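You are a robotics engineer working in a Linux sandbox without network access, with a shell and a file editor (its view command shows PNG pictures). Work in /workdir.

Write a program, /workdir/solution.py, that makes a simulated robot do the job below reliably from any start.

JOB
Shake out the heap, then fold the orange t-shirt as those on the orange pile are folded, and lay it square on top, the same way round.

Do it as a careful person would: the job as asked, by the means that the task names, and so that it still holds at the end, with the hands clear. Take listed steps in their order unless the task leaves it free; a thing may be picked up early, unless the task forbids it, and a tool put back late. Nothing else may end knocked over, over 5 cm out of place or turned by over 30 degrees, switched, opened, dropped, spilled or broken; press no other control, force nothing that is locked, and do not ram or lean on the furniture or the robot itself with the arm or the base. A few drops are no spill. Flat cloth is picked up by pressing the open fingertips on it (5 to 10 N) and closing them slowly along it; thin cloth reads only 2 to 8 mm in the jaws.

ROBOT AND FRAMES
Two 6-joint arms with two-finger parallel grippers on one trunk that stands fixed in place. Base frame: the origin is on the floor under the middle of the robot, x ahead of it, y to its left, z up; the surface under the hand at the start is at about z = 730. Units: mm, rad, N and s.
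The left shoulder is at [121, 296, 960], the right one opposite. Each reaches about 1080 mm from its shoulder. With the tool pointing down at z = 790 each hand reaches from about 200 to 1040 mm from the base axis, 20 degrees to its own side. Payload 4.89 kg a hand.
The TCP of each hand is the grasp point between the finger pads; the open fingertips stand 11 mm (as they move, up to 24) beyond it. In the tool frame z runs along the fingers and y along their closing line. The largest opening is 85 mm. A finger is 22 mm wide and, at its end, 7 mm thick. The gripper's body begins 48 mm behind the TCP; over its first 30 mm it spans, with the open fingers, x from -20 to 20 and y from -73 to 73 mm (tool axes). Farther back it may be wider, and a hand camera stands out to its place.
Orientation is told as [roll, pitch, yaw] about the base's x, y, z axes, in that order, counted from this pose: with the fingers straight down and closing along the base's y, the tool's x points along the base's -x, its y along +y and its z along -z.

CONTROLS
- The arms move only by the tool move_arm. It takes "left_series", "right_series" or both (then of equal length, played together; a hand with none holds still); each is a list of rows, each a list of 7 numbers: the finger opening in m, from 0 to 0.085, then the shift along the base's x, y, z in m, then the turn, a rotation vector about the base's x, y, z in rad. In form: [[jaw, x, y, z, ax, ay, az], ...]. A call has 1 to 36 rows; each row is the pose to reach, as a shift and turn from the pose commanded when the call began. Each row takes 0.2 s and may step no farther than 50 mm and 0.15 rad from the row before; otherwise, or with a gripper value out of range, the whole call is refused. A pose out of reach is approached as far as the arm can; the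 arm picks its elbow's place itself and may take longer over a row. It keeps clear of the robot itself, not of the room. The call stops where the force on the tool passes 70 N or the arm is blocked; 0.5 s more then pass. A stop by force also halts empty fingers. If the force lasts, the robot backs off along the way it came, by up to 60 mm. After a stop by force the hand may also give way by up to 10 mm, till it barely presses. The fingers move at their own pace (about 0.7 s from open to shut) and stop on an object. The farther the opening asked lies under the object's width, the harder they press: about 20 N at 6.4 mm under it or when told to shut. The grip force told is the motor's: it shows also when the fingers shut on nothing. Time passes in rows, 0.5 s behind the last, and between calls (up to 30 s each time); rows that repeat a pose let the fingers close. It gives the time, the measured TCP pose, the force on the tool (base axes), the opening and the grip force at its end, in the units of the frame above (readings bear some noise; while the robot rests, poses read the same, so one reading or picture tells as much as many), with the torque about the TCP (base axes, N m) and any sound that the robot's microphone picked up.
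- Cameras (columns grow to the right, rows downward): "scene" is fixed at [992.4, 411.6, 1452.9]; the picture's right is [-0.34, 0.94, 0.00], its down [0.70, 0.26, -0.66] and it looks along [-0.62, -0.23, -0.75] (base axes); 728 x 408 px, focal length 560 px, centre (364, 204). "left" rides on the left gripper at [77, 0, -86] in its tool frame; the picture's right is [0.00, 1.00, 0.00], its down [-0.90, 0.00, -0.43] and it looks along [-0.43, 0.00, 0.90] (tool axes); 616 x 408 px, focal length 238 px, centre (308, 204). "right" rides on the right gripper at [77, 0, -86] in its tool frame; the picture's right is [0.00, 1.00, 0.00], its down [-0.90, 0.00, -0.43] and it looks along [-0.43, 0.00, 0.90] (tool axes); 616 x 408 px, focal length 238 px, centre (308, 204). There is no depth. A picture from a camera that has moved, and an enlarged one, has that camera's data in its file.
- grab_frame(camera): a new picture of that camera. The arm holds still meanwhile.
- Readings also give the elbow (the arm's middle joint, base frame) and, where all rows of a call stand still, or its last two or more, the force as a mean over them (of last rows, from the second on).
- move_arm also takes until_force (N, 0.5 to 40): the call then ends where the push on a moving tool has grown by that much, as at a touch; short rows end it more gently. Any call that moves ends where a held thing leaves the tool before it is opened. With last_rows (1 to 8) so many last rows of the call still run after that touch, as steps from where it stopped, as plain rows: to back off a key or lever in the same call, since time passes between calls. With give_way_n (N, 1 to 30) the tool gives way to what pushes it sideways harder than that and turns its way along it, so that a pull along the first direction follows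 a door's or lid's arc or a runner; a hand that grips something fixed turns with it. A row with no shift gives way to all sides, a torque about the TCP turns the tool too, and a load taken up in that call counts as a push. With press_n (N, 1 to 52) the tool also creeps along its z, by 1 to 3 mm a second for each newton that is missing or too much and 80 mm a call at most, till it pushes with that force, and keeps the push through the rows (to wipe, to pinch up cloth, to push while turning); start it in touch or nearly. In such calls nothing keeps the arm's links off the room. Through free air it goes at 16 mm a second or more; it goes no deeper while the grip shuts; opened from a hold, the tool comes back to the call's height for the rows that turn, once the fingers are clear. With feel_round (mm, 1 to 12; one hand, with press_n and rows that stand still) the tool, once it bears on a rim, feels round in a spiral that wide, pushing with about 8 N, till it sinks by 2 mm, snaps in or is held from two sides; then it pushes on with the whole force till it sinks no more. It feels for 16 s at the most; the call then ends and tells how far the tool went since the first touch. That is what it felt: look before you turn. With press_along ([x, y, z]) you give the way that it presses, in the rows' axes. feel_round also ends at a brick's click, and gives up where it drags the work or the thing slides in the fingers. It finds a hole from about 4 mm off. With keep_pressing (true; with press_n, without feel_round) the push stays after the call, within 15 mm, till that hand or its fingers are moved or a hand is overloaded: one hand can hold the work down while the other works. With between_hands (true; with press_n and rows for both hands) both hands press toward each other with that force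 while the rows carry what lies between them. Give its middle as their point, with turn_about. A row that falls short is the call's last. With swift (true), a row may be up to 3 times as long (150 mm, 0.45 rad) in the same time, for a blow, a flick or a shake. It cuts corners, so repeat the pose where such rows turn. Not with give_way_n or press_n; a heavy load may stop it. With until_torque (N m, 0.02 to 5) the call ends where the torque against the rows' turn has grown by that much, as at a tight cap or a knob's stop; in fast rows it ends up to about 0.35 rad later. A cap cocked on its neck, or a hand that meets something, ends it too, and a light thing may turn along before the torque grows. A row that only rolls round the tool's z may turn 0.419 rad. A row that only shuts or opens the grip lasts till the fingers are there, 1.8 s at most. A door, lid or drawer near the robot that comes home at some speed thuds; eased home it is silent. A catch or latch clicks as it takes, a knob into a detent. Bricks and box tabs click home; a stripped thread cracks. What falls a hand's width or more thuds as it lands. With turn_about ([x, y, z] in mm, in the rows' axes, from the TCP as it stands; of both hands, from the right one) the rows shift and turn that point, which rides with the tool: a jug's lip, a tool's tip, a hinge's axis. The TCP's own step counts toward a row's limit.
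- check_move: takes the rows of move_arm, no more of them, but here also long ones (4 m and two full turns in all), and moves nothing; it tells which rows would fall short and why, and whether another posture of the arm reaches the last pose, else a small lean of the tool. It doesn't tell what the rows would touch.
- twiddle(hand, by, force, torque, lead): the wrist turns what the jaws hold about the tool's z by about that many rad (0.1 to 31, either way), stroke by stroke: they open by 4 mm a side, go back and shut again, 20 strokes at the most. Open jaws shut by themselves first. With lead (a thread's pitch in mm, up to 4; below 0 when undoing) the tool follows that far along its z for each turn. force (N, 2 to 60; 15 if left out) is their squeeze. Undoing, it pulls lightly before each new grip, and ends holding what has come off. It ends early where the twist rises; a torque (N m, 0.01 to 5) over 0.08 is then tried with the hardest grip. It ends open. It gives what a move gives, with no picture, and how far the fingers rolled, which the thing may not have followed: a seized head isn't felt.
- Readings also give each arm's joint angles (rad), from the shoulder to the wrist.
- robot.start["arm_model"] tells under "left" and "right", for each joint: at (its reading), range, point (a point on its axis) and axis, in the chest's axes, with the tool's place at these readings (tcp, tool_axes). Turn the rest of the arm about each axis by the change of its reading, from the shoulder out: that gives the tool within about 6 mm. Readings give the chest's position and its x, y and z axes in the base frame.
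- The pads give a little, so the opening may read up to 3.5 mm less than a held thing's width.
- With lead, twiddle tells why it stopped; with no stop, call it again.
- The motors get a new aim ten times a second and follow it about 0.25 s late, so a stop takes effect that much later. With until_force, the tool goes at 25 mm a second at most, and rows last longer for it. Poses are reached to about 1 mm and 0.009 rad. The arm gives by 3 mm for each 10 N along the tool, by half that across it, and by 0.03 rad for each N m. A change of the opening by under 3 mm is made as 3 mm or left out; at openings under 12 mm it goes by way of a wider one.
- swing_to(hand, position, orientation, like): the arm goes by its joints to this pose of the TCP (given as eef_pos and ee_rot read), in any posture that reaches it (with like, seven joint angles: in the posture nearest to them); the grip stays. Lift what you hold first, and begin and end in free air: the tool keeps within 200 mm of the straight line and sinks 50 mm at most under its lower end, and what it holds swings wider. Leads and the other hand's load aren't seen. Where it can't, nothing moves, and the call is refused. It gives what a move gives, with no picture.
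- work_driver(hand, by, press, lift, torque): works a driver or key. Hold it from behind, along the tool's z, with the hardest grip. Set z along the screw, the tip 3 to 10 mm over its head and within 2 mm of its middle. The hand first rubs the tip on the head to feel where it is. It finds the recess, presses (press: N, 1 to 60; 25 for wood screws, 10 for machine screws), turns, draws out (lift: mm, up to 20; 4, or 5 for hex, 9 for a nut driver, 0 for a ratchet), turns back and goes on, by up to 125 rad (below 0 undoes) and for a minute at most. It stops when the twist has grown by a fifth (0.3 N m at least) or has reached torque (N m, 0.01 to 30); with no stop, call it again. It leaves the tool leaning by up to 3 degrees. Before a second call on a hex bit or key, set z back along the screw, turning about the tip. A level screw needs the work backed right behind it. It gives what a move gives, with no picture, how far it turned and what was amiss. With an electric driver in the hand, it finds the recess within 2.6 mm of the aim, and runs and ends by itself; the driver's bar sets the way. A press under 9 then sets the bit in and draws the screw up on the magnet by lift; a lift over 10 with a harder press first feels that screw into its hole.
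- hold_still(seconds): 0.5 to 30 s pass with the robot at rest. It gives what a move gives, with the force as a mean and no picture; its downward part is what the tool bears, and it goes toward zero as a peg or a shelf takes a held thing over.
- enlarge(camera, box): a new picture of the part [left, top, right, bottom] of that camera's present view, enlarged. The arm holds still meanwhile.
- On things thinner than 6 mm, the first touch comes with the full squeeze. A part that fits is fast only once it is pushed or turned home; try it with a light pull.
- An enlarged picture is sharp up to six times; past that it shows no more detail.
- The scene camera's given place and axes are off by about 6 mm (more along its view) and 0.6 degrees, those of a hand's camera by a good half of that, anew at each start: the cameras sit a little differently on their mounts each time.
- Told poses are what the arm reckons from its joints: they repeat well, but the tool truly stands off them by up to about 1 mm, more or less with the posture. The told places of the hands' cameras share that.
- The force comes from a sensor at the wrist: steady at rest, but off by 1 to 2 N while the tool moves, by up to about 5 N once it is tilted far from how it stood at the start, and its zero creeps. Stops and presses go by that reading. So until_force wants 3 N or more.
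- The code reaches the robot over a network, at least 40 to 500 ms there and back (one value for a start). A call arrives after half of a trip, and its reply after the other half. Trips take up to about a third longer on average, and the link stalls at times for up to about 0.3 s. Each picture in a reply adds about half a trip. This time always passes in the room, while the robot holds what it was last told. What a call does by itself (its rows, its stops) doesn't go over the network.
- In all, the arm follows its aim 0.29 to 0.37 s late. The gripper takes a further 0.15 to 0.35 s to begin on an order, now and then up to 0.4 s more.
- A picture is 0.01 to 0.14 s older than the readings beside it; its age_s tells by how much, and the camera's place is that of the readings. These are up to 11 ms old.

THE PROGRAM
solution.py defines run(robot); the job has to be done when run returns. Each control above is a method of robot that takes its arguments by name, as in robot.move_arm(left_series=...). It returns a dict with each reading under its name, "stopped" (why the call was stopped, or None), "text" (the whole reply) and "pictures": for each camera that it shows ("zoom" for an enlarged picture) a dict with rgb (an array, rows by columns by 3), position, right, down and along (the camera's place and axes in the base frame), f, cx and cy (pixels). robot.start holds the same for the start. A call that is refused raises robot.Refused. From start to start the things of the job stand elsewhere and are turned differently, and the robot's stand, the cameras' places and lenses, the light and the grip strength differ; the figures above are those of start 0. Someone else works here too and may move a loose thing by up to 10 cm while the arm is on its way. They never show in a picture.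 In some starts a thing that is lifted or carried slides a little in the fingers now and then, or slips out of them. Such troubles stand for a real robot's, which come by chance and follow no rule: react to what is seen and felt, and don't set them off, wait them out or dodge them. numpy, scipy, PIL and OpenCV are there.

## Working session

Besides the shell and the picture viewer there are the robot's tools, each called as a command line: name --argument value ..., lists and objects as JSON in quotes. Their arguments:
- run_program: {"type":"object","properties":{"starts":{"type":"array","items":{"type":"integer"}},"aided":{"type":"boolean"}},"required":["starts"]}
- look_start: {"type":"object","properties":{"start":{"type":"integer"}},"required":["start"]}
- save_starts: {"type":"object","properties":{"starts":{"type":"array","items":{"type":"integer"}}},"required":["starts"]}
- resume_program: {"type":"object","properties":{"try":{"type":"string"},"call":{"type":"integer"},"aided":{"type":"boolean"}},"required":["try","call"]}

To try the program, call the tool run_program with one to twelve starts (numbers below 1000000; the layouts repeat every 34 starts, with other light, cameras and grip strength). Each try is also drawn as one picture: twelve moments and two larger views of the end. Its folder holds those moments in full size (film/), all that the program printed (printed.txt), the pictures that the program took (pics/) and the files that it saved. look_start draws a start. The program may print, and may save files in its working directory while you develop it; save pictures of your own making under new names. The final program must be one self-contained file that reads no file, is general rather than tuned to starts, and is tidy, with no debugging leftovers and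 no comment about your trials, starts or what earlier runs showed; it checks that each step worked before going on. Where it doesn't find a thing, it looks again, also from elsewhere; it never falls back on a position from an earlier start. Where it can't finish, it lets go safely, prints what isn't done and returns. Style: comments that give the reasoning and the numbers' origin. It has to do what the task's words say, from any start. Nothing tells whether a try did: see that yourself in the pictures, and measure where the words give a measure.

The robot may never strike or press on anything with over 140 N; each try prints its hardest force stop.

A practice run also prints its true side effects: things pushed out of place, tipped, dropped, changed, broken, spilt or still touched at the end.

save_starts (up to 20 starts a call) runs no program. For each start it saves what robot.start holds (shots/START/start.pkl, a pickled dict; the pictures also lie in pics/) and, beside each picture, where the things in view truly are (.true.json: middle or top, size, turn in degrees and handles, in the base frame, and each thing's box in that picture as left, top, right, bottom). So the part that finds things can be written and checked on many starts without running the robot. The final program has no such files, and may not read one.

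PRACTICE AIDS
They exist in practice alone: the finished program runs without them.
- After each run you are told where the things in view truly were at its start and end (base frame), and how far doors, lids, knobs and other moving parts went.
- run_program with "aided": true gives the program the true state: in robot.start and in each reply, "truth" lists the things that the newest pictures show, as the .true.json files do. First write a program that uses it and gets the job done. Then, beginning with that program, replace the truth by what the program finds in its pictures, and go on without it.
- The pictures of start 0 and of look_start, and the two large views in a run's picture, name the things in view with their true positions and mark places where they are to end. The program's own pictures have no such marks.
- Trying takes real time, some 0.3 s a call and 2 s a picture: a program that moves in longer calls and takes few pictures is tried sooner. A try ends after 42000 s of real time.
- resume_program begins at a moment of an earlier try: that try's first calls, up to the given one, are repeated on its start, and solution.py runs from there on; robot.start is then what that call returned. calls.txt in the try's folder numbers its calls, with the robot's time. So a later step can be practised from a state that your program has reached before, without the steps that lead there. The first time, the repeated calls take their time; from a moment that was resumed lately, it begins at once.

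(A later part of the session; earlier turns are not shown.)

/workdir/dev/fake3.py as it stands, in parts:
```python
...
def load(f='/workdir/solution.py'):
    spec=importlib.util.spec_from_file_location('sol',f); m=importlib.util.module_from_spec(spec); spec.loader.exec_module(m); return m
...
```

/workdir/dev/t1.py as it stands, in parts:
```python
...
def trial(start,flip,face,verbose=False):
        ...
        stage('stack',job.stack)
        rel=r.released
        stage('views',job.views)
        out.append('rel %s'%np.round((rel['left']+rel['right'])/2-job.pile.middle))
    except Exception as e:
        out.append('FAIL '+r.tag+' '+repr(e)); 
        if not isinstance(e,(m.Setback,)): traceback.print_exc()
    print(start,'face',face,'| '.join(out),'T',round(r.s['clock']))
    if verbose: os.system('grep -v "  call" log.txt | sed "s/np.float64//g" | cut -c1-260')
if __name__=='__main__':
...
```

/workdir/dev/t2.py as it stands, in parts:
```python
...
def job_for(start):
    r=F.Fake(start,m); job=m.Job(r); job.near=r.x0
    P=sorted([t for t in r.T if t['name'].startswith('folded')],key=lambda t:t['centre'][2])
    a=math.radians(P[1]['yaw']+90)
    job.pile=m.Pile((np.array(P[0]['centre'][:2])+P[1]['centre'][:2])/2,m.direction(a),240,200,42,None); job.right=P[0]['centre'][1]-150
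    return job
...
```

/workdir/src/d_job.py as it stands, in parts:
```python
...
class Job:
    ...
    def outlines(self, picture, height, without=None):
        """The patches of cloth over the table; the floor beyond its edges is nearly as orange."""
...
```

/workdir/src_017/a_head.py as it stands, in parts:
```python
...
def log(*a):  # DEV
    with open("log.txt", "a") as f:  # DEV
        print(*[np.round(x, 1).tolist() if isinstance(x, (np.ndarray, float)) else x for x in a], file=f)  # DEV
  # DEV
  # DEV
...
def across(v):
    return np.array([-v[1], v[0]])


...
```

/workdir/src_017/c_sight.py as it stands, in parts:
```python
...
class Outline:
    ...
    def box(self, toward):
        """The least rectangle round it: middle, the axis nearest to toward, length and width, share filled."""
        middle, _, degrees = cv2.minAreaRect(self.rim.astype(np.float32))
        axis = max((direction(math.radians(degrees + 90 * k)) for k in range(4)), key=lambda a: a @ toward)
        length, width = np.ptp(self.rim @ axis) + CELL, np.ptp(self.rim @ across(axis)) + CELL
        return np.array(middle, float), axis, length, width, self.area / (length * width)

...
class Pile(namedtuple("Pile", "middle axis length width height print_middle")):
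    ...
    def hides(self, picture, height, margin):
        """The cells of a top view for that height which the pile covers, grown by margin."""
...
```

View /workdir/view/a.png

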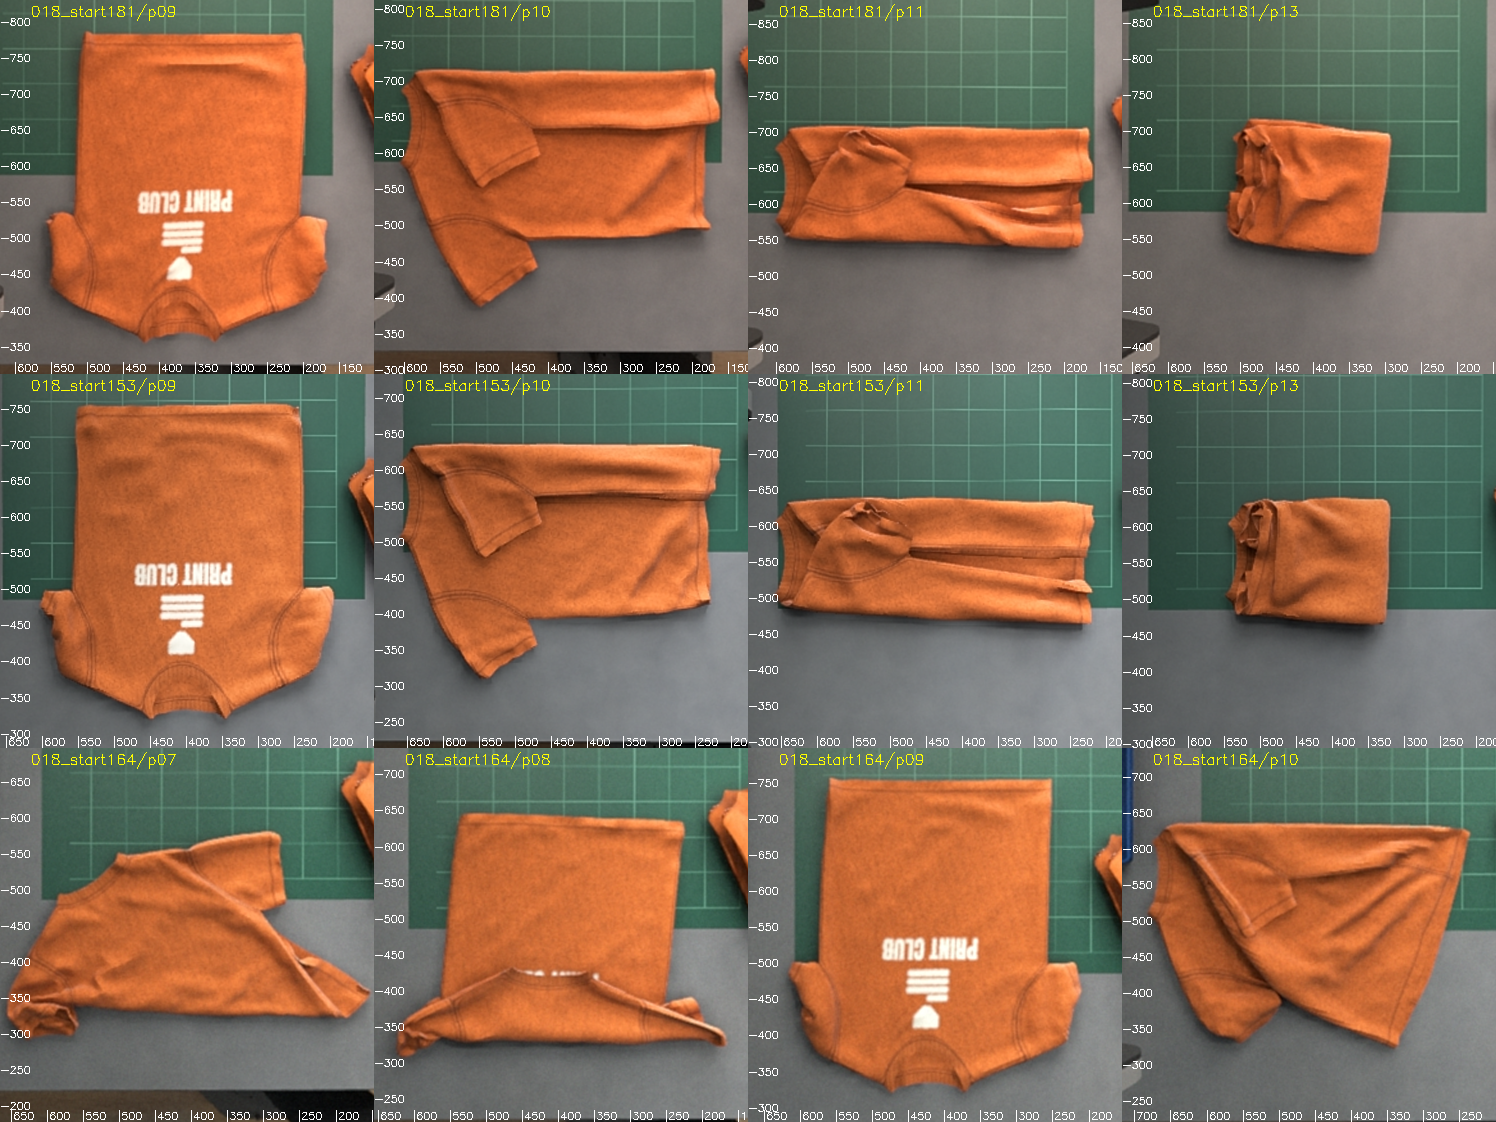

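```bash
cd /workdir; cat > dev/taper.py <<'EOF'
"""Widths along the strips, and the packs' sides."""
import sys; sys.path.insert(0,'/workdir/dev')
import t2,pickle,numpy as np,re
m=t2.m
fs=[]
for d in sys.argv[1:]:
    n=None; way=None
    for line in open(d+'/log.txt'):
        if line.startswith('picture'): n=int(line.split()[1])
        if line.startswith('SIDE'):
            v=[float(x) for x in re.findall(r'array\(\[\s*([-\d.]+)',line)]; way=1 if v[-1]>v[0] else -1
        if line.startswith('HALF'):
            f=d+'/p%02d.pkl'%n; p=pickle.load(open(f,'rb')); job=t2.job_for(int(d.split('start')[1])%34)
            o=job.outlines(p,7,job.pile.hides(p,7,6))[0]
            mid,up,L,W,fl=o.box(m.LEFT); a=(o.points-mid)@up+L/2; s=(o.points-mid)@m.across(up)*-way
            st=[20,80,150,220,280,340,380,400]
            cr=[s[abs(a-x)<6].max() for x in st]; se=[s[abs(a-x)<6].min() for x in st]
            print(f[5:-4],'near' if way>0 else 'far ','L %.0f'%L,'crease',np.round(np.array(cr)-cr[3]).astype(int),'width',np.round(np.array(cr)-se+2).astype(int)); fs.append(f)
print(' '.join(fs))
EOF
python3 dev/taper.py runs/017* runs/018*
```

```text
017_start121/p11 near L 438 crease [3 1 0 0 0 3 3 1] width [166 164 160 158 158 164 164 164]
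017_start121/p22 far  L 438 crease [-8 -2 -2  0  0  0 -2 -2] width [142 160 156 158 154 152 154 158]
017_start130/p11 near L 447 crease [ 6  5 -1  0  2  6  4  5] width [166 168 162 164 164 168 166 168]
017_start130/p22 near L 442 crease [-2 -2  0  0 -2  0 -2 -2] width [164 166 166 166 162 162 160 160]
017_start139/p17 far  L 443 crease [-3  0  0  0 -2  1  0  1] width [156 156 158 156 152 148 152 156]
017_start140/p16 near L 448 crease [ 4  4  0  0 -2  0 -3 -3] width [168 170 164 164 162 164 162 162]
017_start147/p11 near L 453 crease [ 5  2  3  0 -1  5  1  0] width [163 161 158 155 157 163 158 154]
017_start147/p22 far  L 447 crease [-4 -3 -1  0 -3  3 -4 -4] width [162 162 162 162 158 162 158 162]
017_start148/p11 near L 446 crease [ 1  0  0  0 -4  1 -2 -3] width [162 166 162 162 160 164 160 160]
017_start148/p18 far  L 440 crease [ 1 -1 -2  0  0 -1  3  3] width [158 156 156 156 154 152 160 160]
018_start153/p11 near L 444 crease [-2 -1  0  0 -4 -4 -7 -8] width [170 170 170 172 164 164 160 158]
018_start155/p11 near L 446 crease [10  3  1  0  2  5  6  5] width [167 162 158 158 158 158 160 156]
018_start174/p11 near L 450 crease [7 1 0 0 4 6 6 6] width [170 166 166 166 170 174 176 174]
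018_start181/p11 near L 443 crease [-1 -2 -1  0 -3  0  0 -3] width [166 166 166 164 160 164 162 160]
018_start182/p11 near L 449 crease [2 3 3 0 1 4 3 0] width [164 168 168 164 168 170 170 168]
runs/017_start121/p11.pkl runs/017_start121/p22.pkl runs/017_start130/p11.pkl runs/017_start130/p22.pkl runs/017_start139/p17.pkl runs/017_start140/p16.pkl runs/017_start147/p11.pkl runs/017_start147/p22.pkl runs/017_start148/p11.pkl runs/017_start148/p18.pkl runs/018_start153/p11.pkl runs/018_start155/p11.pkl runs/018_start174/p11.pkl runs/018_start181/p11.pkl runs/018_start182/p11.pkl
```

View /workdir/runs/018_start155/film.png

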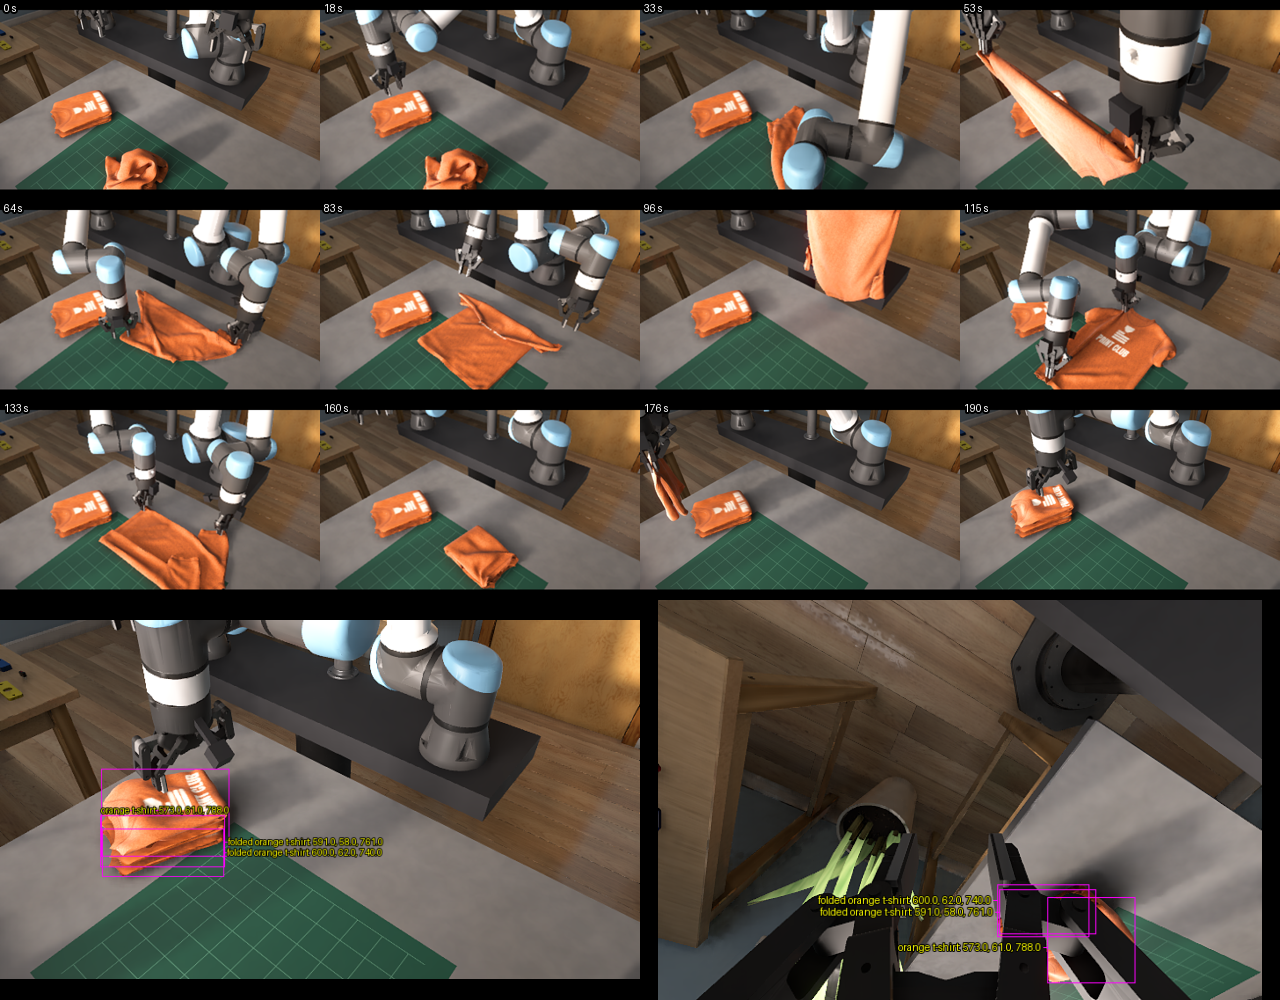

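```bash
cd /workdir; ls runs/018_start155/film | tail -5; python3 - <<'EOF'
import pickle,glob,cv2,numpy as np
rows=[]
for d in ['155','174','181']:
    V=pickle.load(open(glob.glob('runs/018_start%s/peek*.pkl'%d)[0],'rb'))
    rows.append(np.hstack([cv2.resize(v,(500,320),interpolation=cv2.INTER_AREA) for v in V]))
cv2.imwrite('view/b.png',np.vstack(rows)[...,::-1])
EOF
```

```text
07_115s.png
08_133s.png
09_160s.png
10_176s.png
11_190s.png
```

View /workdir/view/b.png

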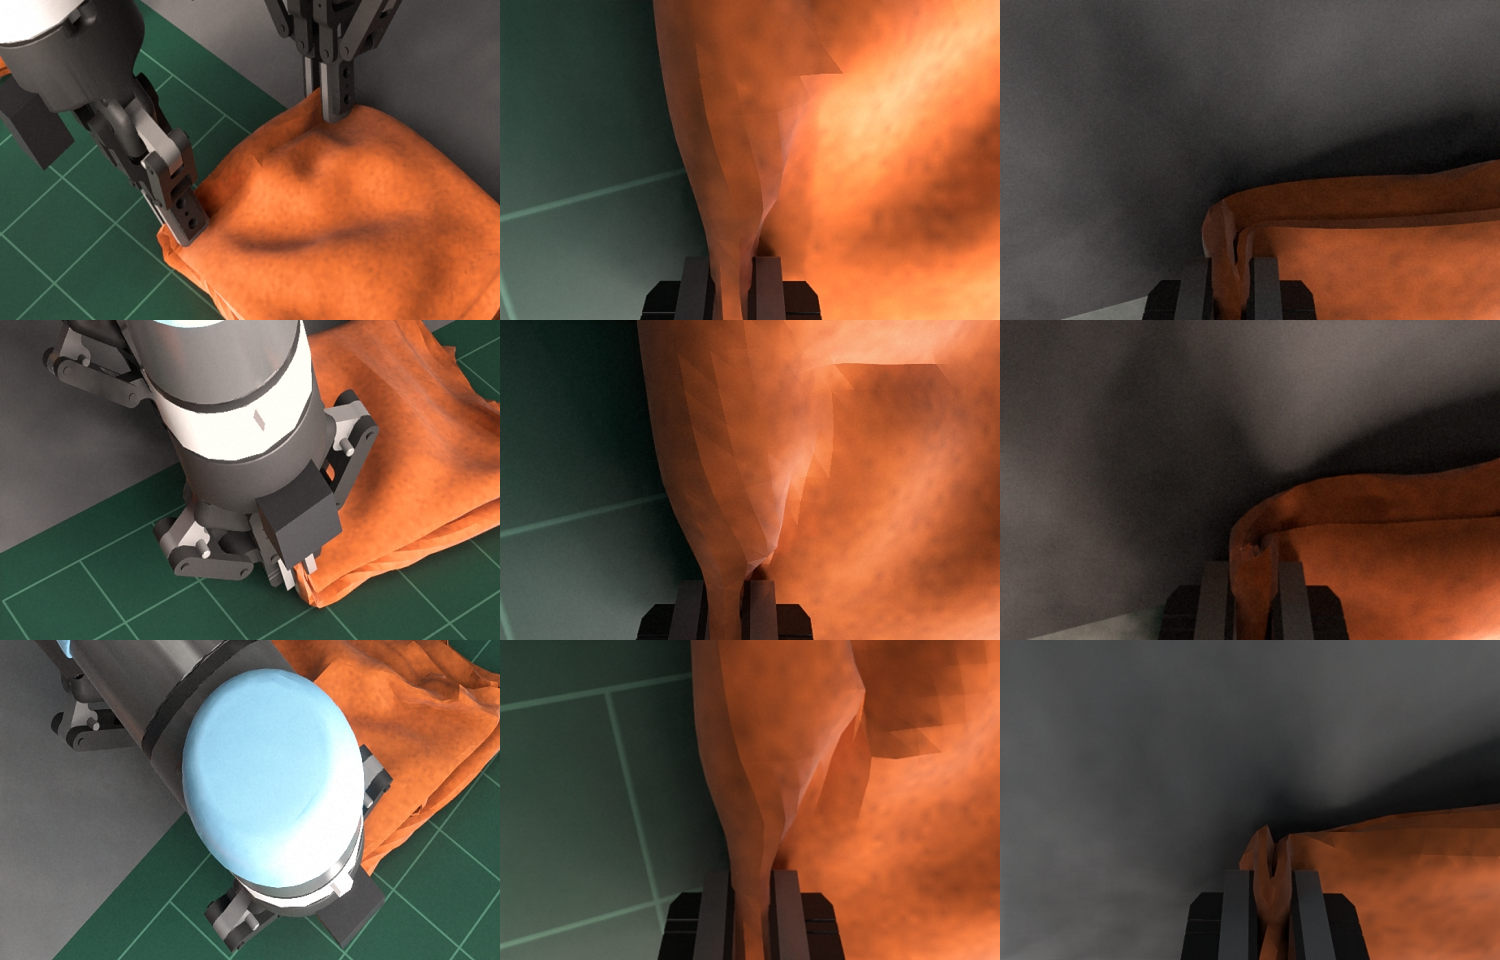

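```bash
cd /workdir; python3 - <<'EOF'
import pickle,glob,cv2,numpy as np
ims=[]
for d in ['155','174','181','182','153']:
    V=pickle.load(open(glob.glob('runs/018_start%s/views*.pkl'%d)[0],'rb'))[0]
    r,g,b=[V[...,k].astype(float) for k in range(3)]
    m=(r>150)&(r>1.9*b)&(r>1.35*g); m[:, 500:]=0; m[:60]=0
    m=cv2.morphologyEx(m.astype('u1'),cv2.MORPH_OPEN,np.ones((5,5)))
    n,l,st,c=cv2.connectedComponentsWithStats(m); k=1+np.argmax(st[1:,4]); x,y=c[k].astype(int)
    V=cv2.copyMakeBorder(V,100,100,100,100,0)
    ims.append(cv2.resize(V[y+20:y+180,x:x+200],(500,400),interpolation=cv2.INTER_CUBIC))
ims.append(np.zeros_like(ims[0]))
cv2.imwrite('view/a.png',np.vstack([np.hstack(ims[:3]),np.hstack(ims[3:])])[...,::-1])
EOF
```

```text
Traceback (most recent call last):
  File "<stdin>", line 8, in <module>
ValueError: attempt to get argmax of an empty sequence
```

View /workdir/view/a.png

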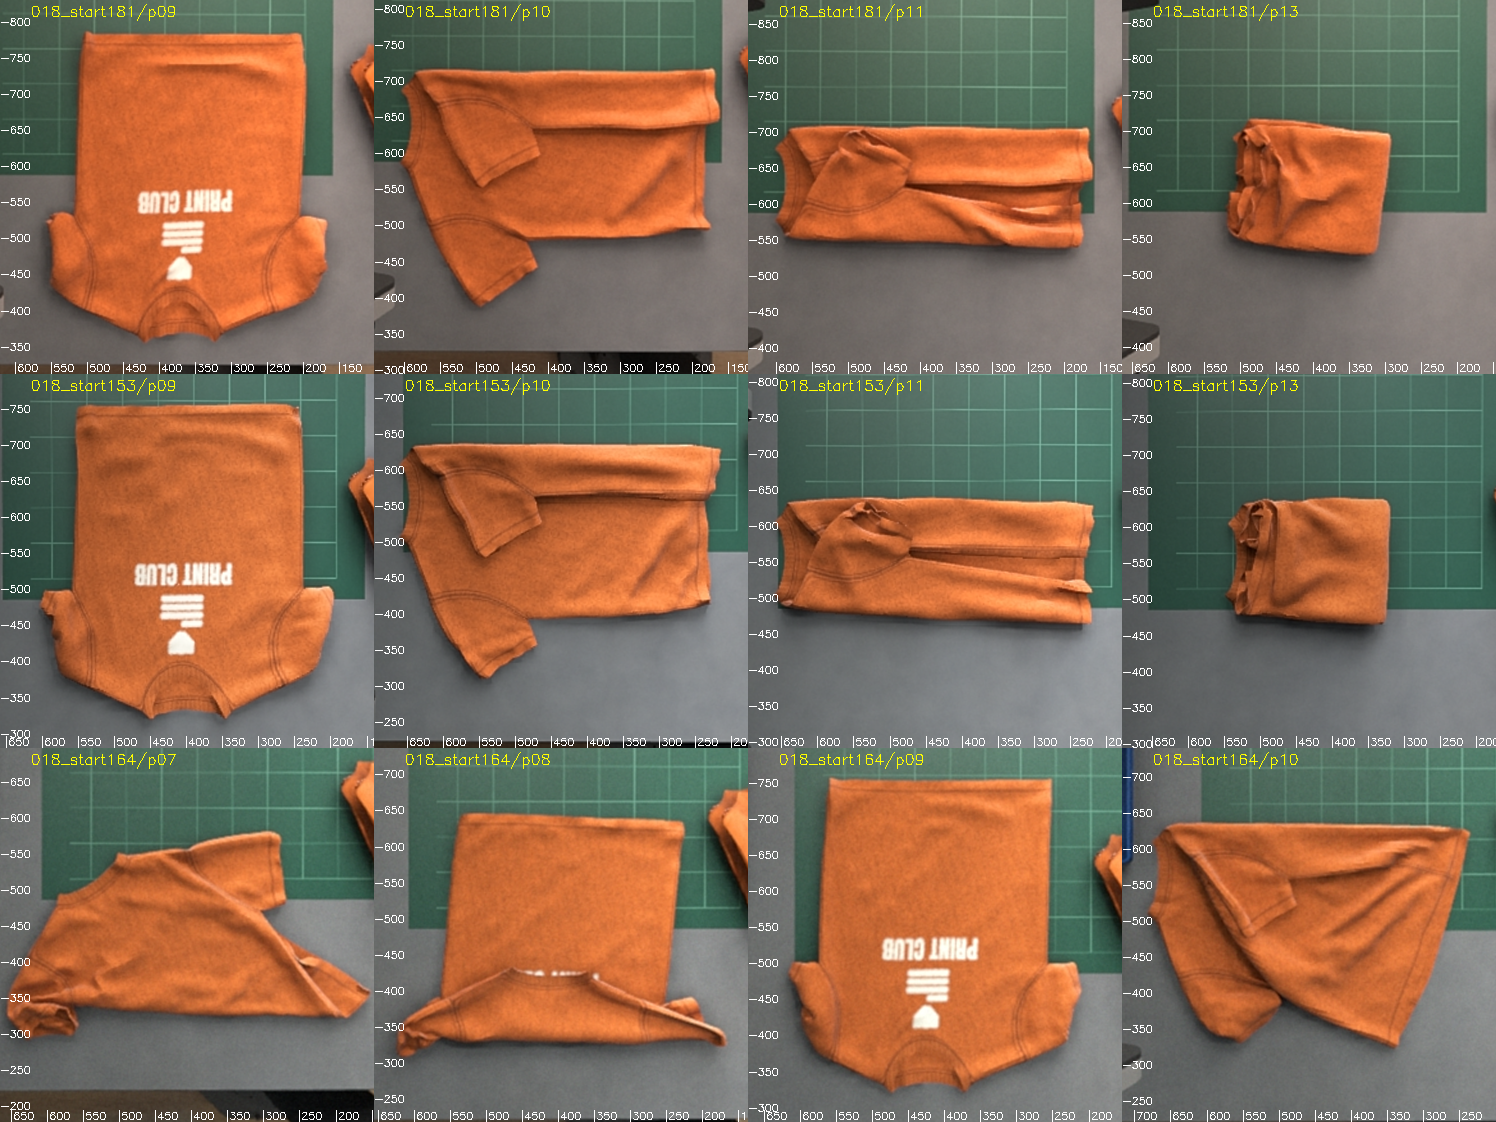

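```bash
cd /workdir; cat > dev/obl.py <<'EOF'
"""Oblique crops of the finished stack from the film's last frame / scene view."""
import pickle,glob,cv2,numpy as np,sys,re
ims=[]
for d in sys.argv[1:]:
    for f in sorted(glob.glob(d+'/views*.pkl')):
        n=int(f[-6:-4]); V=pickle.load(open(f,'rb'))[0]
        cam=pickle.load(open([h for h in sorted(glob.glob(d+'/hang*.pkl')) if int(h[-6:-4])<n][-1],'rb'))
        xy=[float(v) for v in re.findall(r'pile\? \[([-\d.]+), ([-\d.]+)\]',open(d+'/log.txt').read())[1]]
        ray=np.array([*xy,770])-cam['position']
        x,y=(int(cam[c]+cam['f']*(ray@cam[a])/(ray@cam['along'])) for c,a in (('cx','right'),('cy','down')))
        V=cv2.copyMakeBorder(V,100,100,100,100,0)
        im=cv2.resize(V[y+100-72:y+100+72,x+10:x+190],(500,400),interpolation=cv2.INTER_CUBIC); cv2.putText(im,d[5:],(5,20),0,0.7,(255,255,0),2); ims.append(im)
while len(ims)%3: ims.append(np.zeros_like(ims[0]))
cv2.imwrite('view/a.png',np.vstack([np.hstack(ims[i:i+3]) for i in range(0,len(ims),3)])[...,::-1])
EOF
python3 dev/obl.py runs/018*
```

```text
(no output)
```

View /workdir/view/a.png

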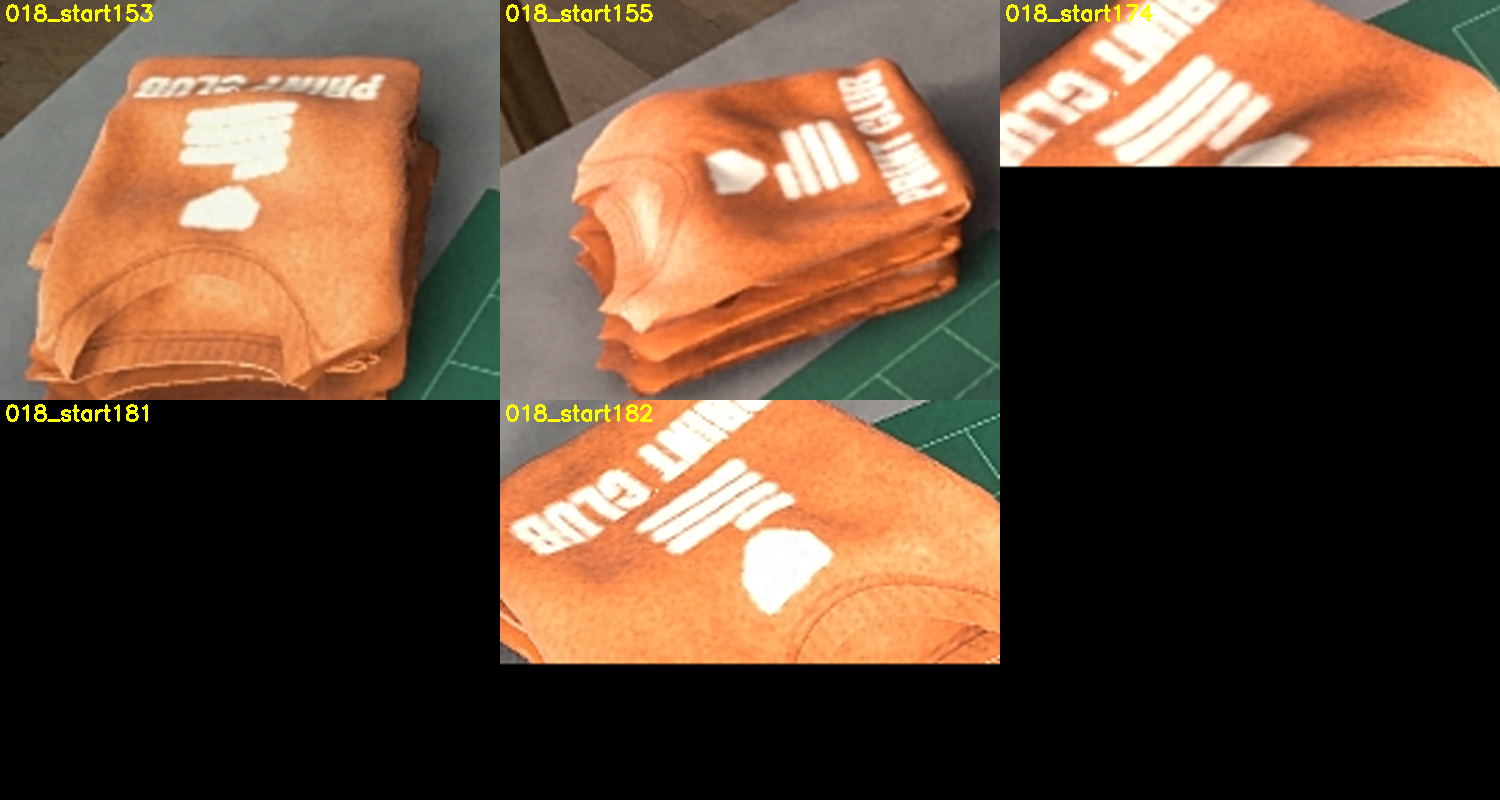

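```bash
cd /workdir; for d in runs/01[3-6]*; do echo $d $(awk '/^picture/{n=split($0,a,", "); z=a[n]; gsub(/[\])]/,"",z)} /^side:/{printf "side %s | ", z} /^PACK/{printf "pack %s | ", z} /^FINAL/{printf "final %s | ", z}' $d/log.txt); done; python3 - <<'EOF'
import json,glob
f=glob.glob('/workdir/shots/4/pics/*scene*.true.json') or glob.glob('/workdir/shots/4/*true.json')
T=json.load(open(f[0]))
T=T if isinstance(T,list) else T.get('things',T)
for t in T:
    if 'shirt' in t['name']: print(t)
EOF
```

```text
runs/013_start3
runs/014_start38
runs/014_start40
runs/014_start45
runs/014_start46
runs/014_start47
runs/014_start51
runs/014_start52
runs/014_start53
runs/014_start59
runs/014_start62
runs/014_start66
runs/014_start67
runs/015_start100
runs/015_start101
runs/015_start102
runs/015_start103
runs/015_start104
runs/015_start105
runs/015_start113
runs/015_start38
runs/015_start47
runs/015_start59
runs/015_start62
runs/015_start67
runs/016_start37 side 766.0 | side 770.0 | pack 786.0 | final 815.0 |
runs/016_start38 side 750.0 | side 756.0 | pack 771.0 | final 807.0 |
runs/016_start45 side 759.0 | side 767.0 | side 768.0 | pack 783.0 | final 810.0 |
runs/016_start53 side 765.0 | side 769.0 | pack 776.0 | side 764.0 | side 773.0 | pack 786.0 | final 814.0 |
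runs/016_start59 side 751.0 | side 752.0 | pack 767.0 | final 804.0 |
runs/016_start66 side 753.0 | side 755.0 | pack 767.0 | final 810.0 |
{'name': 'orange t-shirt', 'centre': [652.0, 394.0, 763.0], 'corners': [[556.0, 432.0, 732.0], [631.0, 300.0, 739.0], [750.0, 358.0, 747.0], [643.0, 521.0, 747.0]], 'top_z': 844.0, 'own_corners': [[647.0, 350.0, 731.0], [641.0, 405.0, 732.0], [646.0, 510.0, 731.0], [715.0, 367.0, 733.0]], 'lies_open': 0.18, 'neck': [649.0, 427.0, 782.0], 'box': [241, 309, 409, 408]}
{'name': 'folded orange t-shirt', 'centre': [593.0, 55.0, 761.0], 'size': [189.0, 229.0, 21.0], 'yaw': -68.0, 'tilt': 0, 'foot_top_z': [751.0, 772.0], 'box': [140, 168, 295, 270]}
{'name': 'folded orange t-shirt', 'centre': [600.0, 63.0, 740.0], 'size': [189.0, 229.0, 21.0], 'yaw': -70.0, 'tilt': 0, 'foot_top_z': [728.0, 752.0], 'box': [143, 200, 299, 285]}
```

```bash
cd /workdir; for d in runs/017* runs/018*; do grep -A3 "^CREASE" $d/log.txt | sed 's/np.float64//g; s/array//g' | python3 -c "
import sys,re
for blk in sys.stdin.read().split('CREASE')[1:]:
    L=blk.split('\n'); v=[float(x) for x in re.findall(r'-?\d+\.\d*(?:e-?\d+)?',L[0])]
    print('$d'[5:],[round(x) for x in v[:4]],[round(x,2) for x in v[4:]],' | '.join(re.sub(r'.*real \d+','',l)[-125:] for l in L[2:3]), re.findall(r'o=[\d.]+',L[3]))
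"; done; grep -B2 -A8 "^CREASE" runs/017_start140/log.txt | head -14 | cut -c1-260
```

```text
017_start121 [361, 320, 738, 308] [0.01, -0.0, 0.01, 0.6]   l [362.0, 321.0, 732.0] o=3.3 r [740.0, 306.0, 738.0] o=4.8 [0.0, -1.6, 6.8] [0.3, -0.3, 7.6] ['o=3.3', 'o=4.1']
017_start121 [753, 321, 376, 330] [0.04, -0.0, 0.02, -0.0]   l [753.0, 321.0, 733.0] o=4.4 r [377.0, 331.0, 733.0] o=5.9 [-0.8, 0.8, 6.9] [-0.2, -0.6, 6.4] ['o=4.1', 'o=3.7']
017_start130 [353, 337, 740, 328] [0.01, -0.0, 0.21, 0.6]   l [353.0, 337.0, 732.0] o=3.2 r [742.0, 328.0, 738.0] o=3.2 [-1.9, 0.2, 13.7] [0.7, -2.1, 9.3] ['o=3.2', 'o=2.9']
017_start130 [351, 312, 738, 313] [-0.08, -0.0, 0.17, 0.6]   l [349.0, 314.0, 732.0] o=3.2 r [739.0, 313.0, 738.0] o=2.9 [-4.4, 0.2, 18.7] [0.6, -0.9, 7.3] ['o=2.9', 'o=2.9']
017_start139 [347, 218, 736, 218] [-0.03, -0.0, 0.01, 0.2]   l [347.0, 219.0, 732.0] o=3.6 r [737.0, 217.0, 734.0] o=4.7 [-0.8, 0.0, 5.3] [0.8, 1.5, 6.9] ['o=3.6', 'o=4.4']
017_start139 [766, 262, 382, 245] [0.13, -0.0, 0.05, -0.0]   l [766.0, 262.0, 733.0] o=5.7 r [382.0, 245.0, 732.0] o=3.9 [-0.8, 1.4, 6.9] [-0.1, 0.3, 8.0] ['o=3.1', 'o=3.1']
017_start140 [359, 323, 740, 309] [0.05, -0.0, 0.21, 0.5]   l [359.0, 324.0, 732.0] o=4.1 r [742.0, 308.0, 737.0] o=6.0 [1.2, 0.5, 6.2] [-3.1, -1.0, 7.3] []
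017_start140 [351, 324, 738, 312] [-0.04, -0.0, 0.16, 0.6]   l [350.0, 325.0, 732.0] o=4.8 r [740.0, 311.0, 738.0] o=6.5 [0.5, 0.9, 5.8] [-3.8, -1.0, 6.9] ['o=4.1', 'o=2.7']
017_start147 [377, 280, 760, 246] [-0.0, -0.0, -0.01, 0.4]   l [375.0, 281.0, 733.0] o=3.0 r [761.0, 245.0, 737.0] o=4.9 [1.0, -0.3, 1.3] [-1.6, -0.5, 9.3] ['o=3.0', 'o=3.0']
017_start147 [781, 303, 396, 293] [0.04, -0.0, 0.03, -0.0]   l [781.0, 303.0, 732.0] o=4.2 r [397.0, 294.0, 733.0] o=4.9 [0.3, 0.7, 7.2] [-0.9, 1.4, 6.9] ['o=3.4', 'o=4.2']
017_start148 [361, 264, 738, 243] [-0.0, -0.0, -0.04, 0.3]   l [361.0, 265.0, 733.0] o=3.6 r [739.0, 242.0, 735.0] o=3.6 [0.3, 0.0, 4.5] [0.9, 1.0, 8.3] ['o=3.1', 'o=3.1']
017_start148 [753, 285, 370, 258] [0.05, -0.0, 0.03, -0.0]   l [754.0, 285.0, 732.0] o=3.1 r [370.0, 258.0, 733.0] o=3.1 [-0.3, 0.3, 6.8] [-0.1, -0.5, 8.0] ['o=3.1', 'o=2.7']
018_start153 [351, 317, 738, 316] [0.01, -0.0, -0.0, 0.01, 0.7, -0.0]   l [351.0, 318.0, 733.0] o=2.9 r [742.0, 316.0, 738.0] o=3.9 [0.0, 0.6, 7.5] [0.8, -0.5, 7.2] ['o=2.9', 'o=3.1']
018_start155 [359, 308, 746, 310] [0.05, -0.0, -0.0, 0.23, 0.5, -0.0]   l [358.0, 308.0, 732.0] o=3.1 r [748.0, 309.0, 736.0] o=4.9 [0.1, 0.3, 3.0] [-0.7, 0.0, 6.7] ['o=3.1', 'o=2.4']
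018_start164 [353, 340, 736, 323] [0.01, -0.0, -0.0, 0.2, 0.6, -0.0]   l [352.0, 340.0, 732.0] o=3.6 r [738.0, 323.0, 738.0] o=4.4 [0.0, 0.8, 2.8] [-0.5, -0.3, 5.5] ['o=3.6', 'o=2.1']
018_start174 [361, 320, 738, 283] [-0.0, -0.0, -0.0, -0.03, 0.5, -0.0]   l [360.0, 321.0, 732.0] o=3.2 r [742.0, 281.0, 737.0] o=4.0 [-3.2, -0.4, 15.4] [1.0, 1.5, 7.0] ['o=3.2', 'o=3.6']
018_start181 [387, 290, 764, 273] [0.01, -0.0, -0.0, 0.0, 0.5, -0.0]   l [386.0, 291.0, 732.0] o=3.1 r [763.0, 271.0, 738.0] o=3.1 [-0.7, 0.1, 0.2] [-1.2, 2.9, 6.1] ['o=3.1', 'o=2.8']
018_start182 [349, 255, 738, 246] [0.01, -0.0, -0.0, 0.02, 0.3, -0.0]   l [348.0, 256.0, 731.0] o=3.1 r [738.0, 245.0, 735.0] o=3.1 [0.2, 0.4, 8.6] [-1.2, 0.4, 4.1] ['o=2.7', 'o=2.7']
look: area 142208.0 print 6228 wall 646.0
hem [764.0, 234.0] [760.0, 554.0] collar [324.0, 405.9] misfit 1.6 length 438.1 True
CREASE {'left': array([359.05045569, 323.27320869]), 'right': array([740.05455861, 309.49781649])} {'left': (np.float64(0.04840734641020683), np.float64(-1.1102230246251565e-16)), 'right': (np.float64(0.21249934901936163), np.float64(0.4999999999999998))}
  call 45 t=112.9 dt=3.4 real 13  l [358.0, 324.0, 738.0] o=33.7 r [737.0, 308.0, 741.0] o=34.0
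  call 46 t=119.6 dt=6.7 real 270  l [359.0, 324.0, 732.0] o=4.1 r [742.0, 308.0, 737.0] o=6.0 [1.2, 0.5, 6.2] [-3.1, -1.0, 7.3]
   SHORT left [312.8, 621.4, 1087.2] [347.2, 375.7, 924.5] 's z of: [2.443, -3.491]; right joints allow a turn about the tool's z of: [2.269, -3.665]; chest position: [-0.0, -0.2, 959.9]; chest axes: [[1.0, 0.0001, 0.0], [-0.0001, 1.0, 0.0], [0.0, 0.0, 1.0]]; 
   SHORT right [312.8, 230.0, 1087.2] [721.2, 285.0, 922.6] 's z of: [2.443, -3.491]; right joints allow a turn about the tool's z of: [2.269, -3.665]; chest position: [-0.0, -0.2, 959.9]; chest axes: [[1.0, 0.0001, 0.0], [-0.0001, 1.0, 0.0], [0.0, 0.0, 1.0]];
  call 47 t=121.7 dt=2.1 real 103 stopped in row 6 (right hand): the held thing left the tool; the commanded pose is now the l [347.0, 376.0, 925.0] o=4.1 r [721.0, 285.0, 923.0] o=0.0
ROUND stopped in row 6 (right hand): the held thing left the tool; the commanded pose is now the measured one
  call 48 t=123.8 dt=2.1 real 88  r [721.0, 285.0, 923.0] o=40.0
  call 49 t=124.9 dt=1.1 real 49  l [346.0, 376.0, 965.0] o=4.1 r [721.0, 285.0, 963.0] o=40.0
--
look: area 142888.0 print 6276 wall 646.0
hem [760.0, 248.0] [772.0, 542.0] collar [323.9, 409.4] misfit 2.2 length 442.3 True
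```

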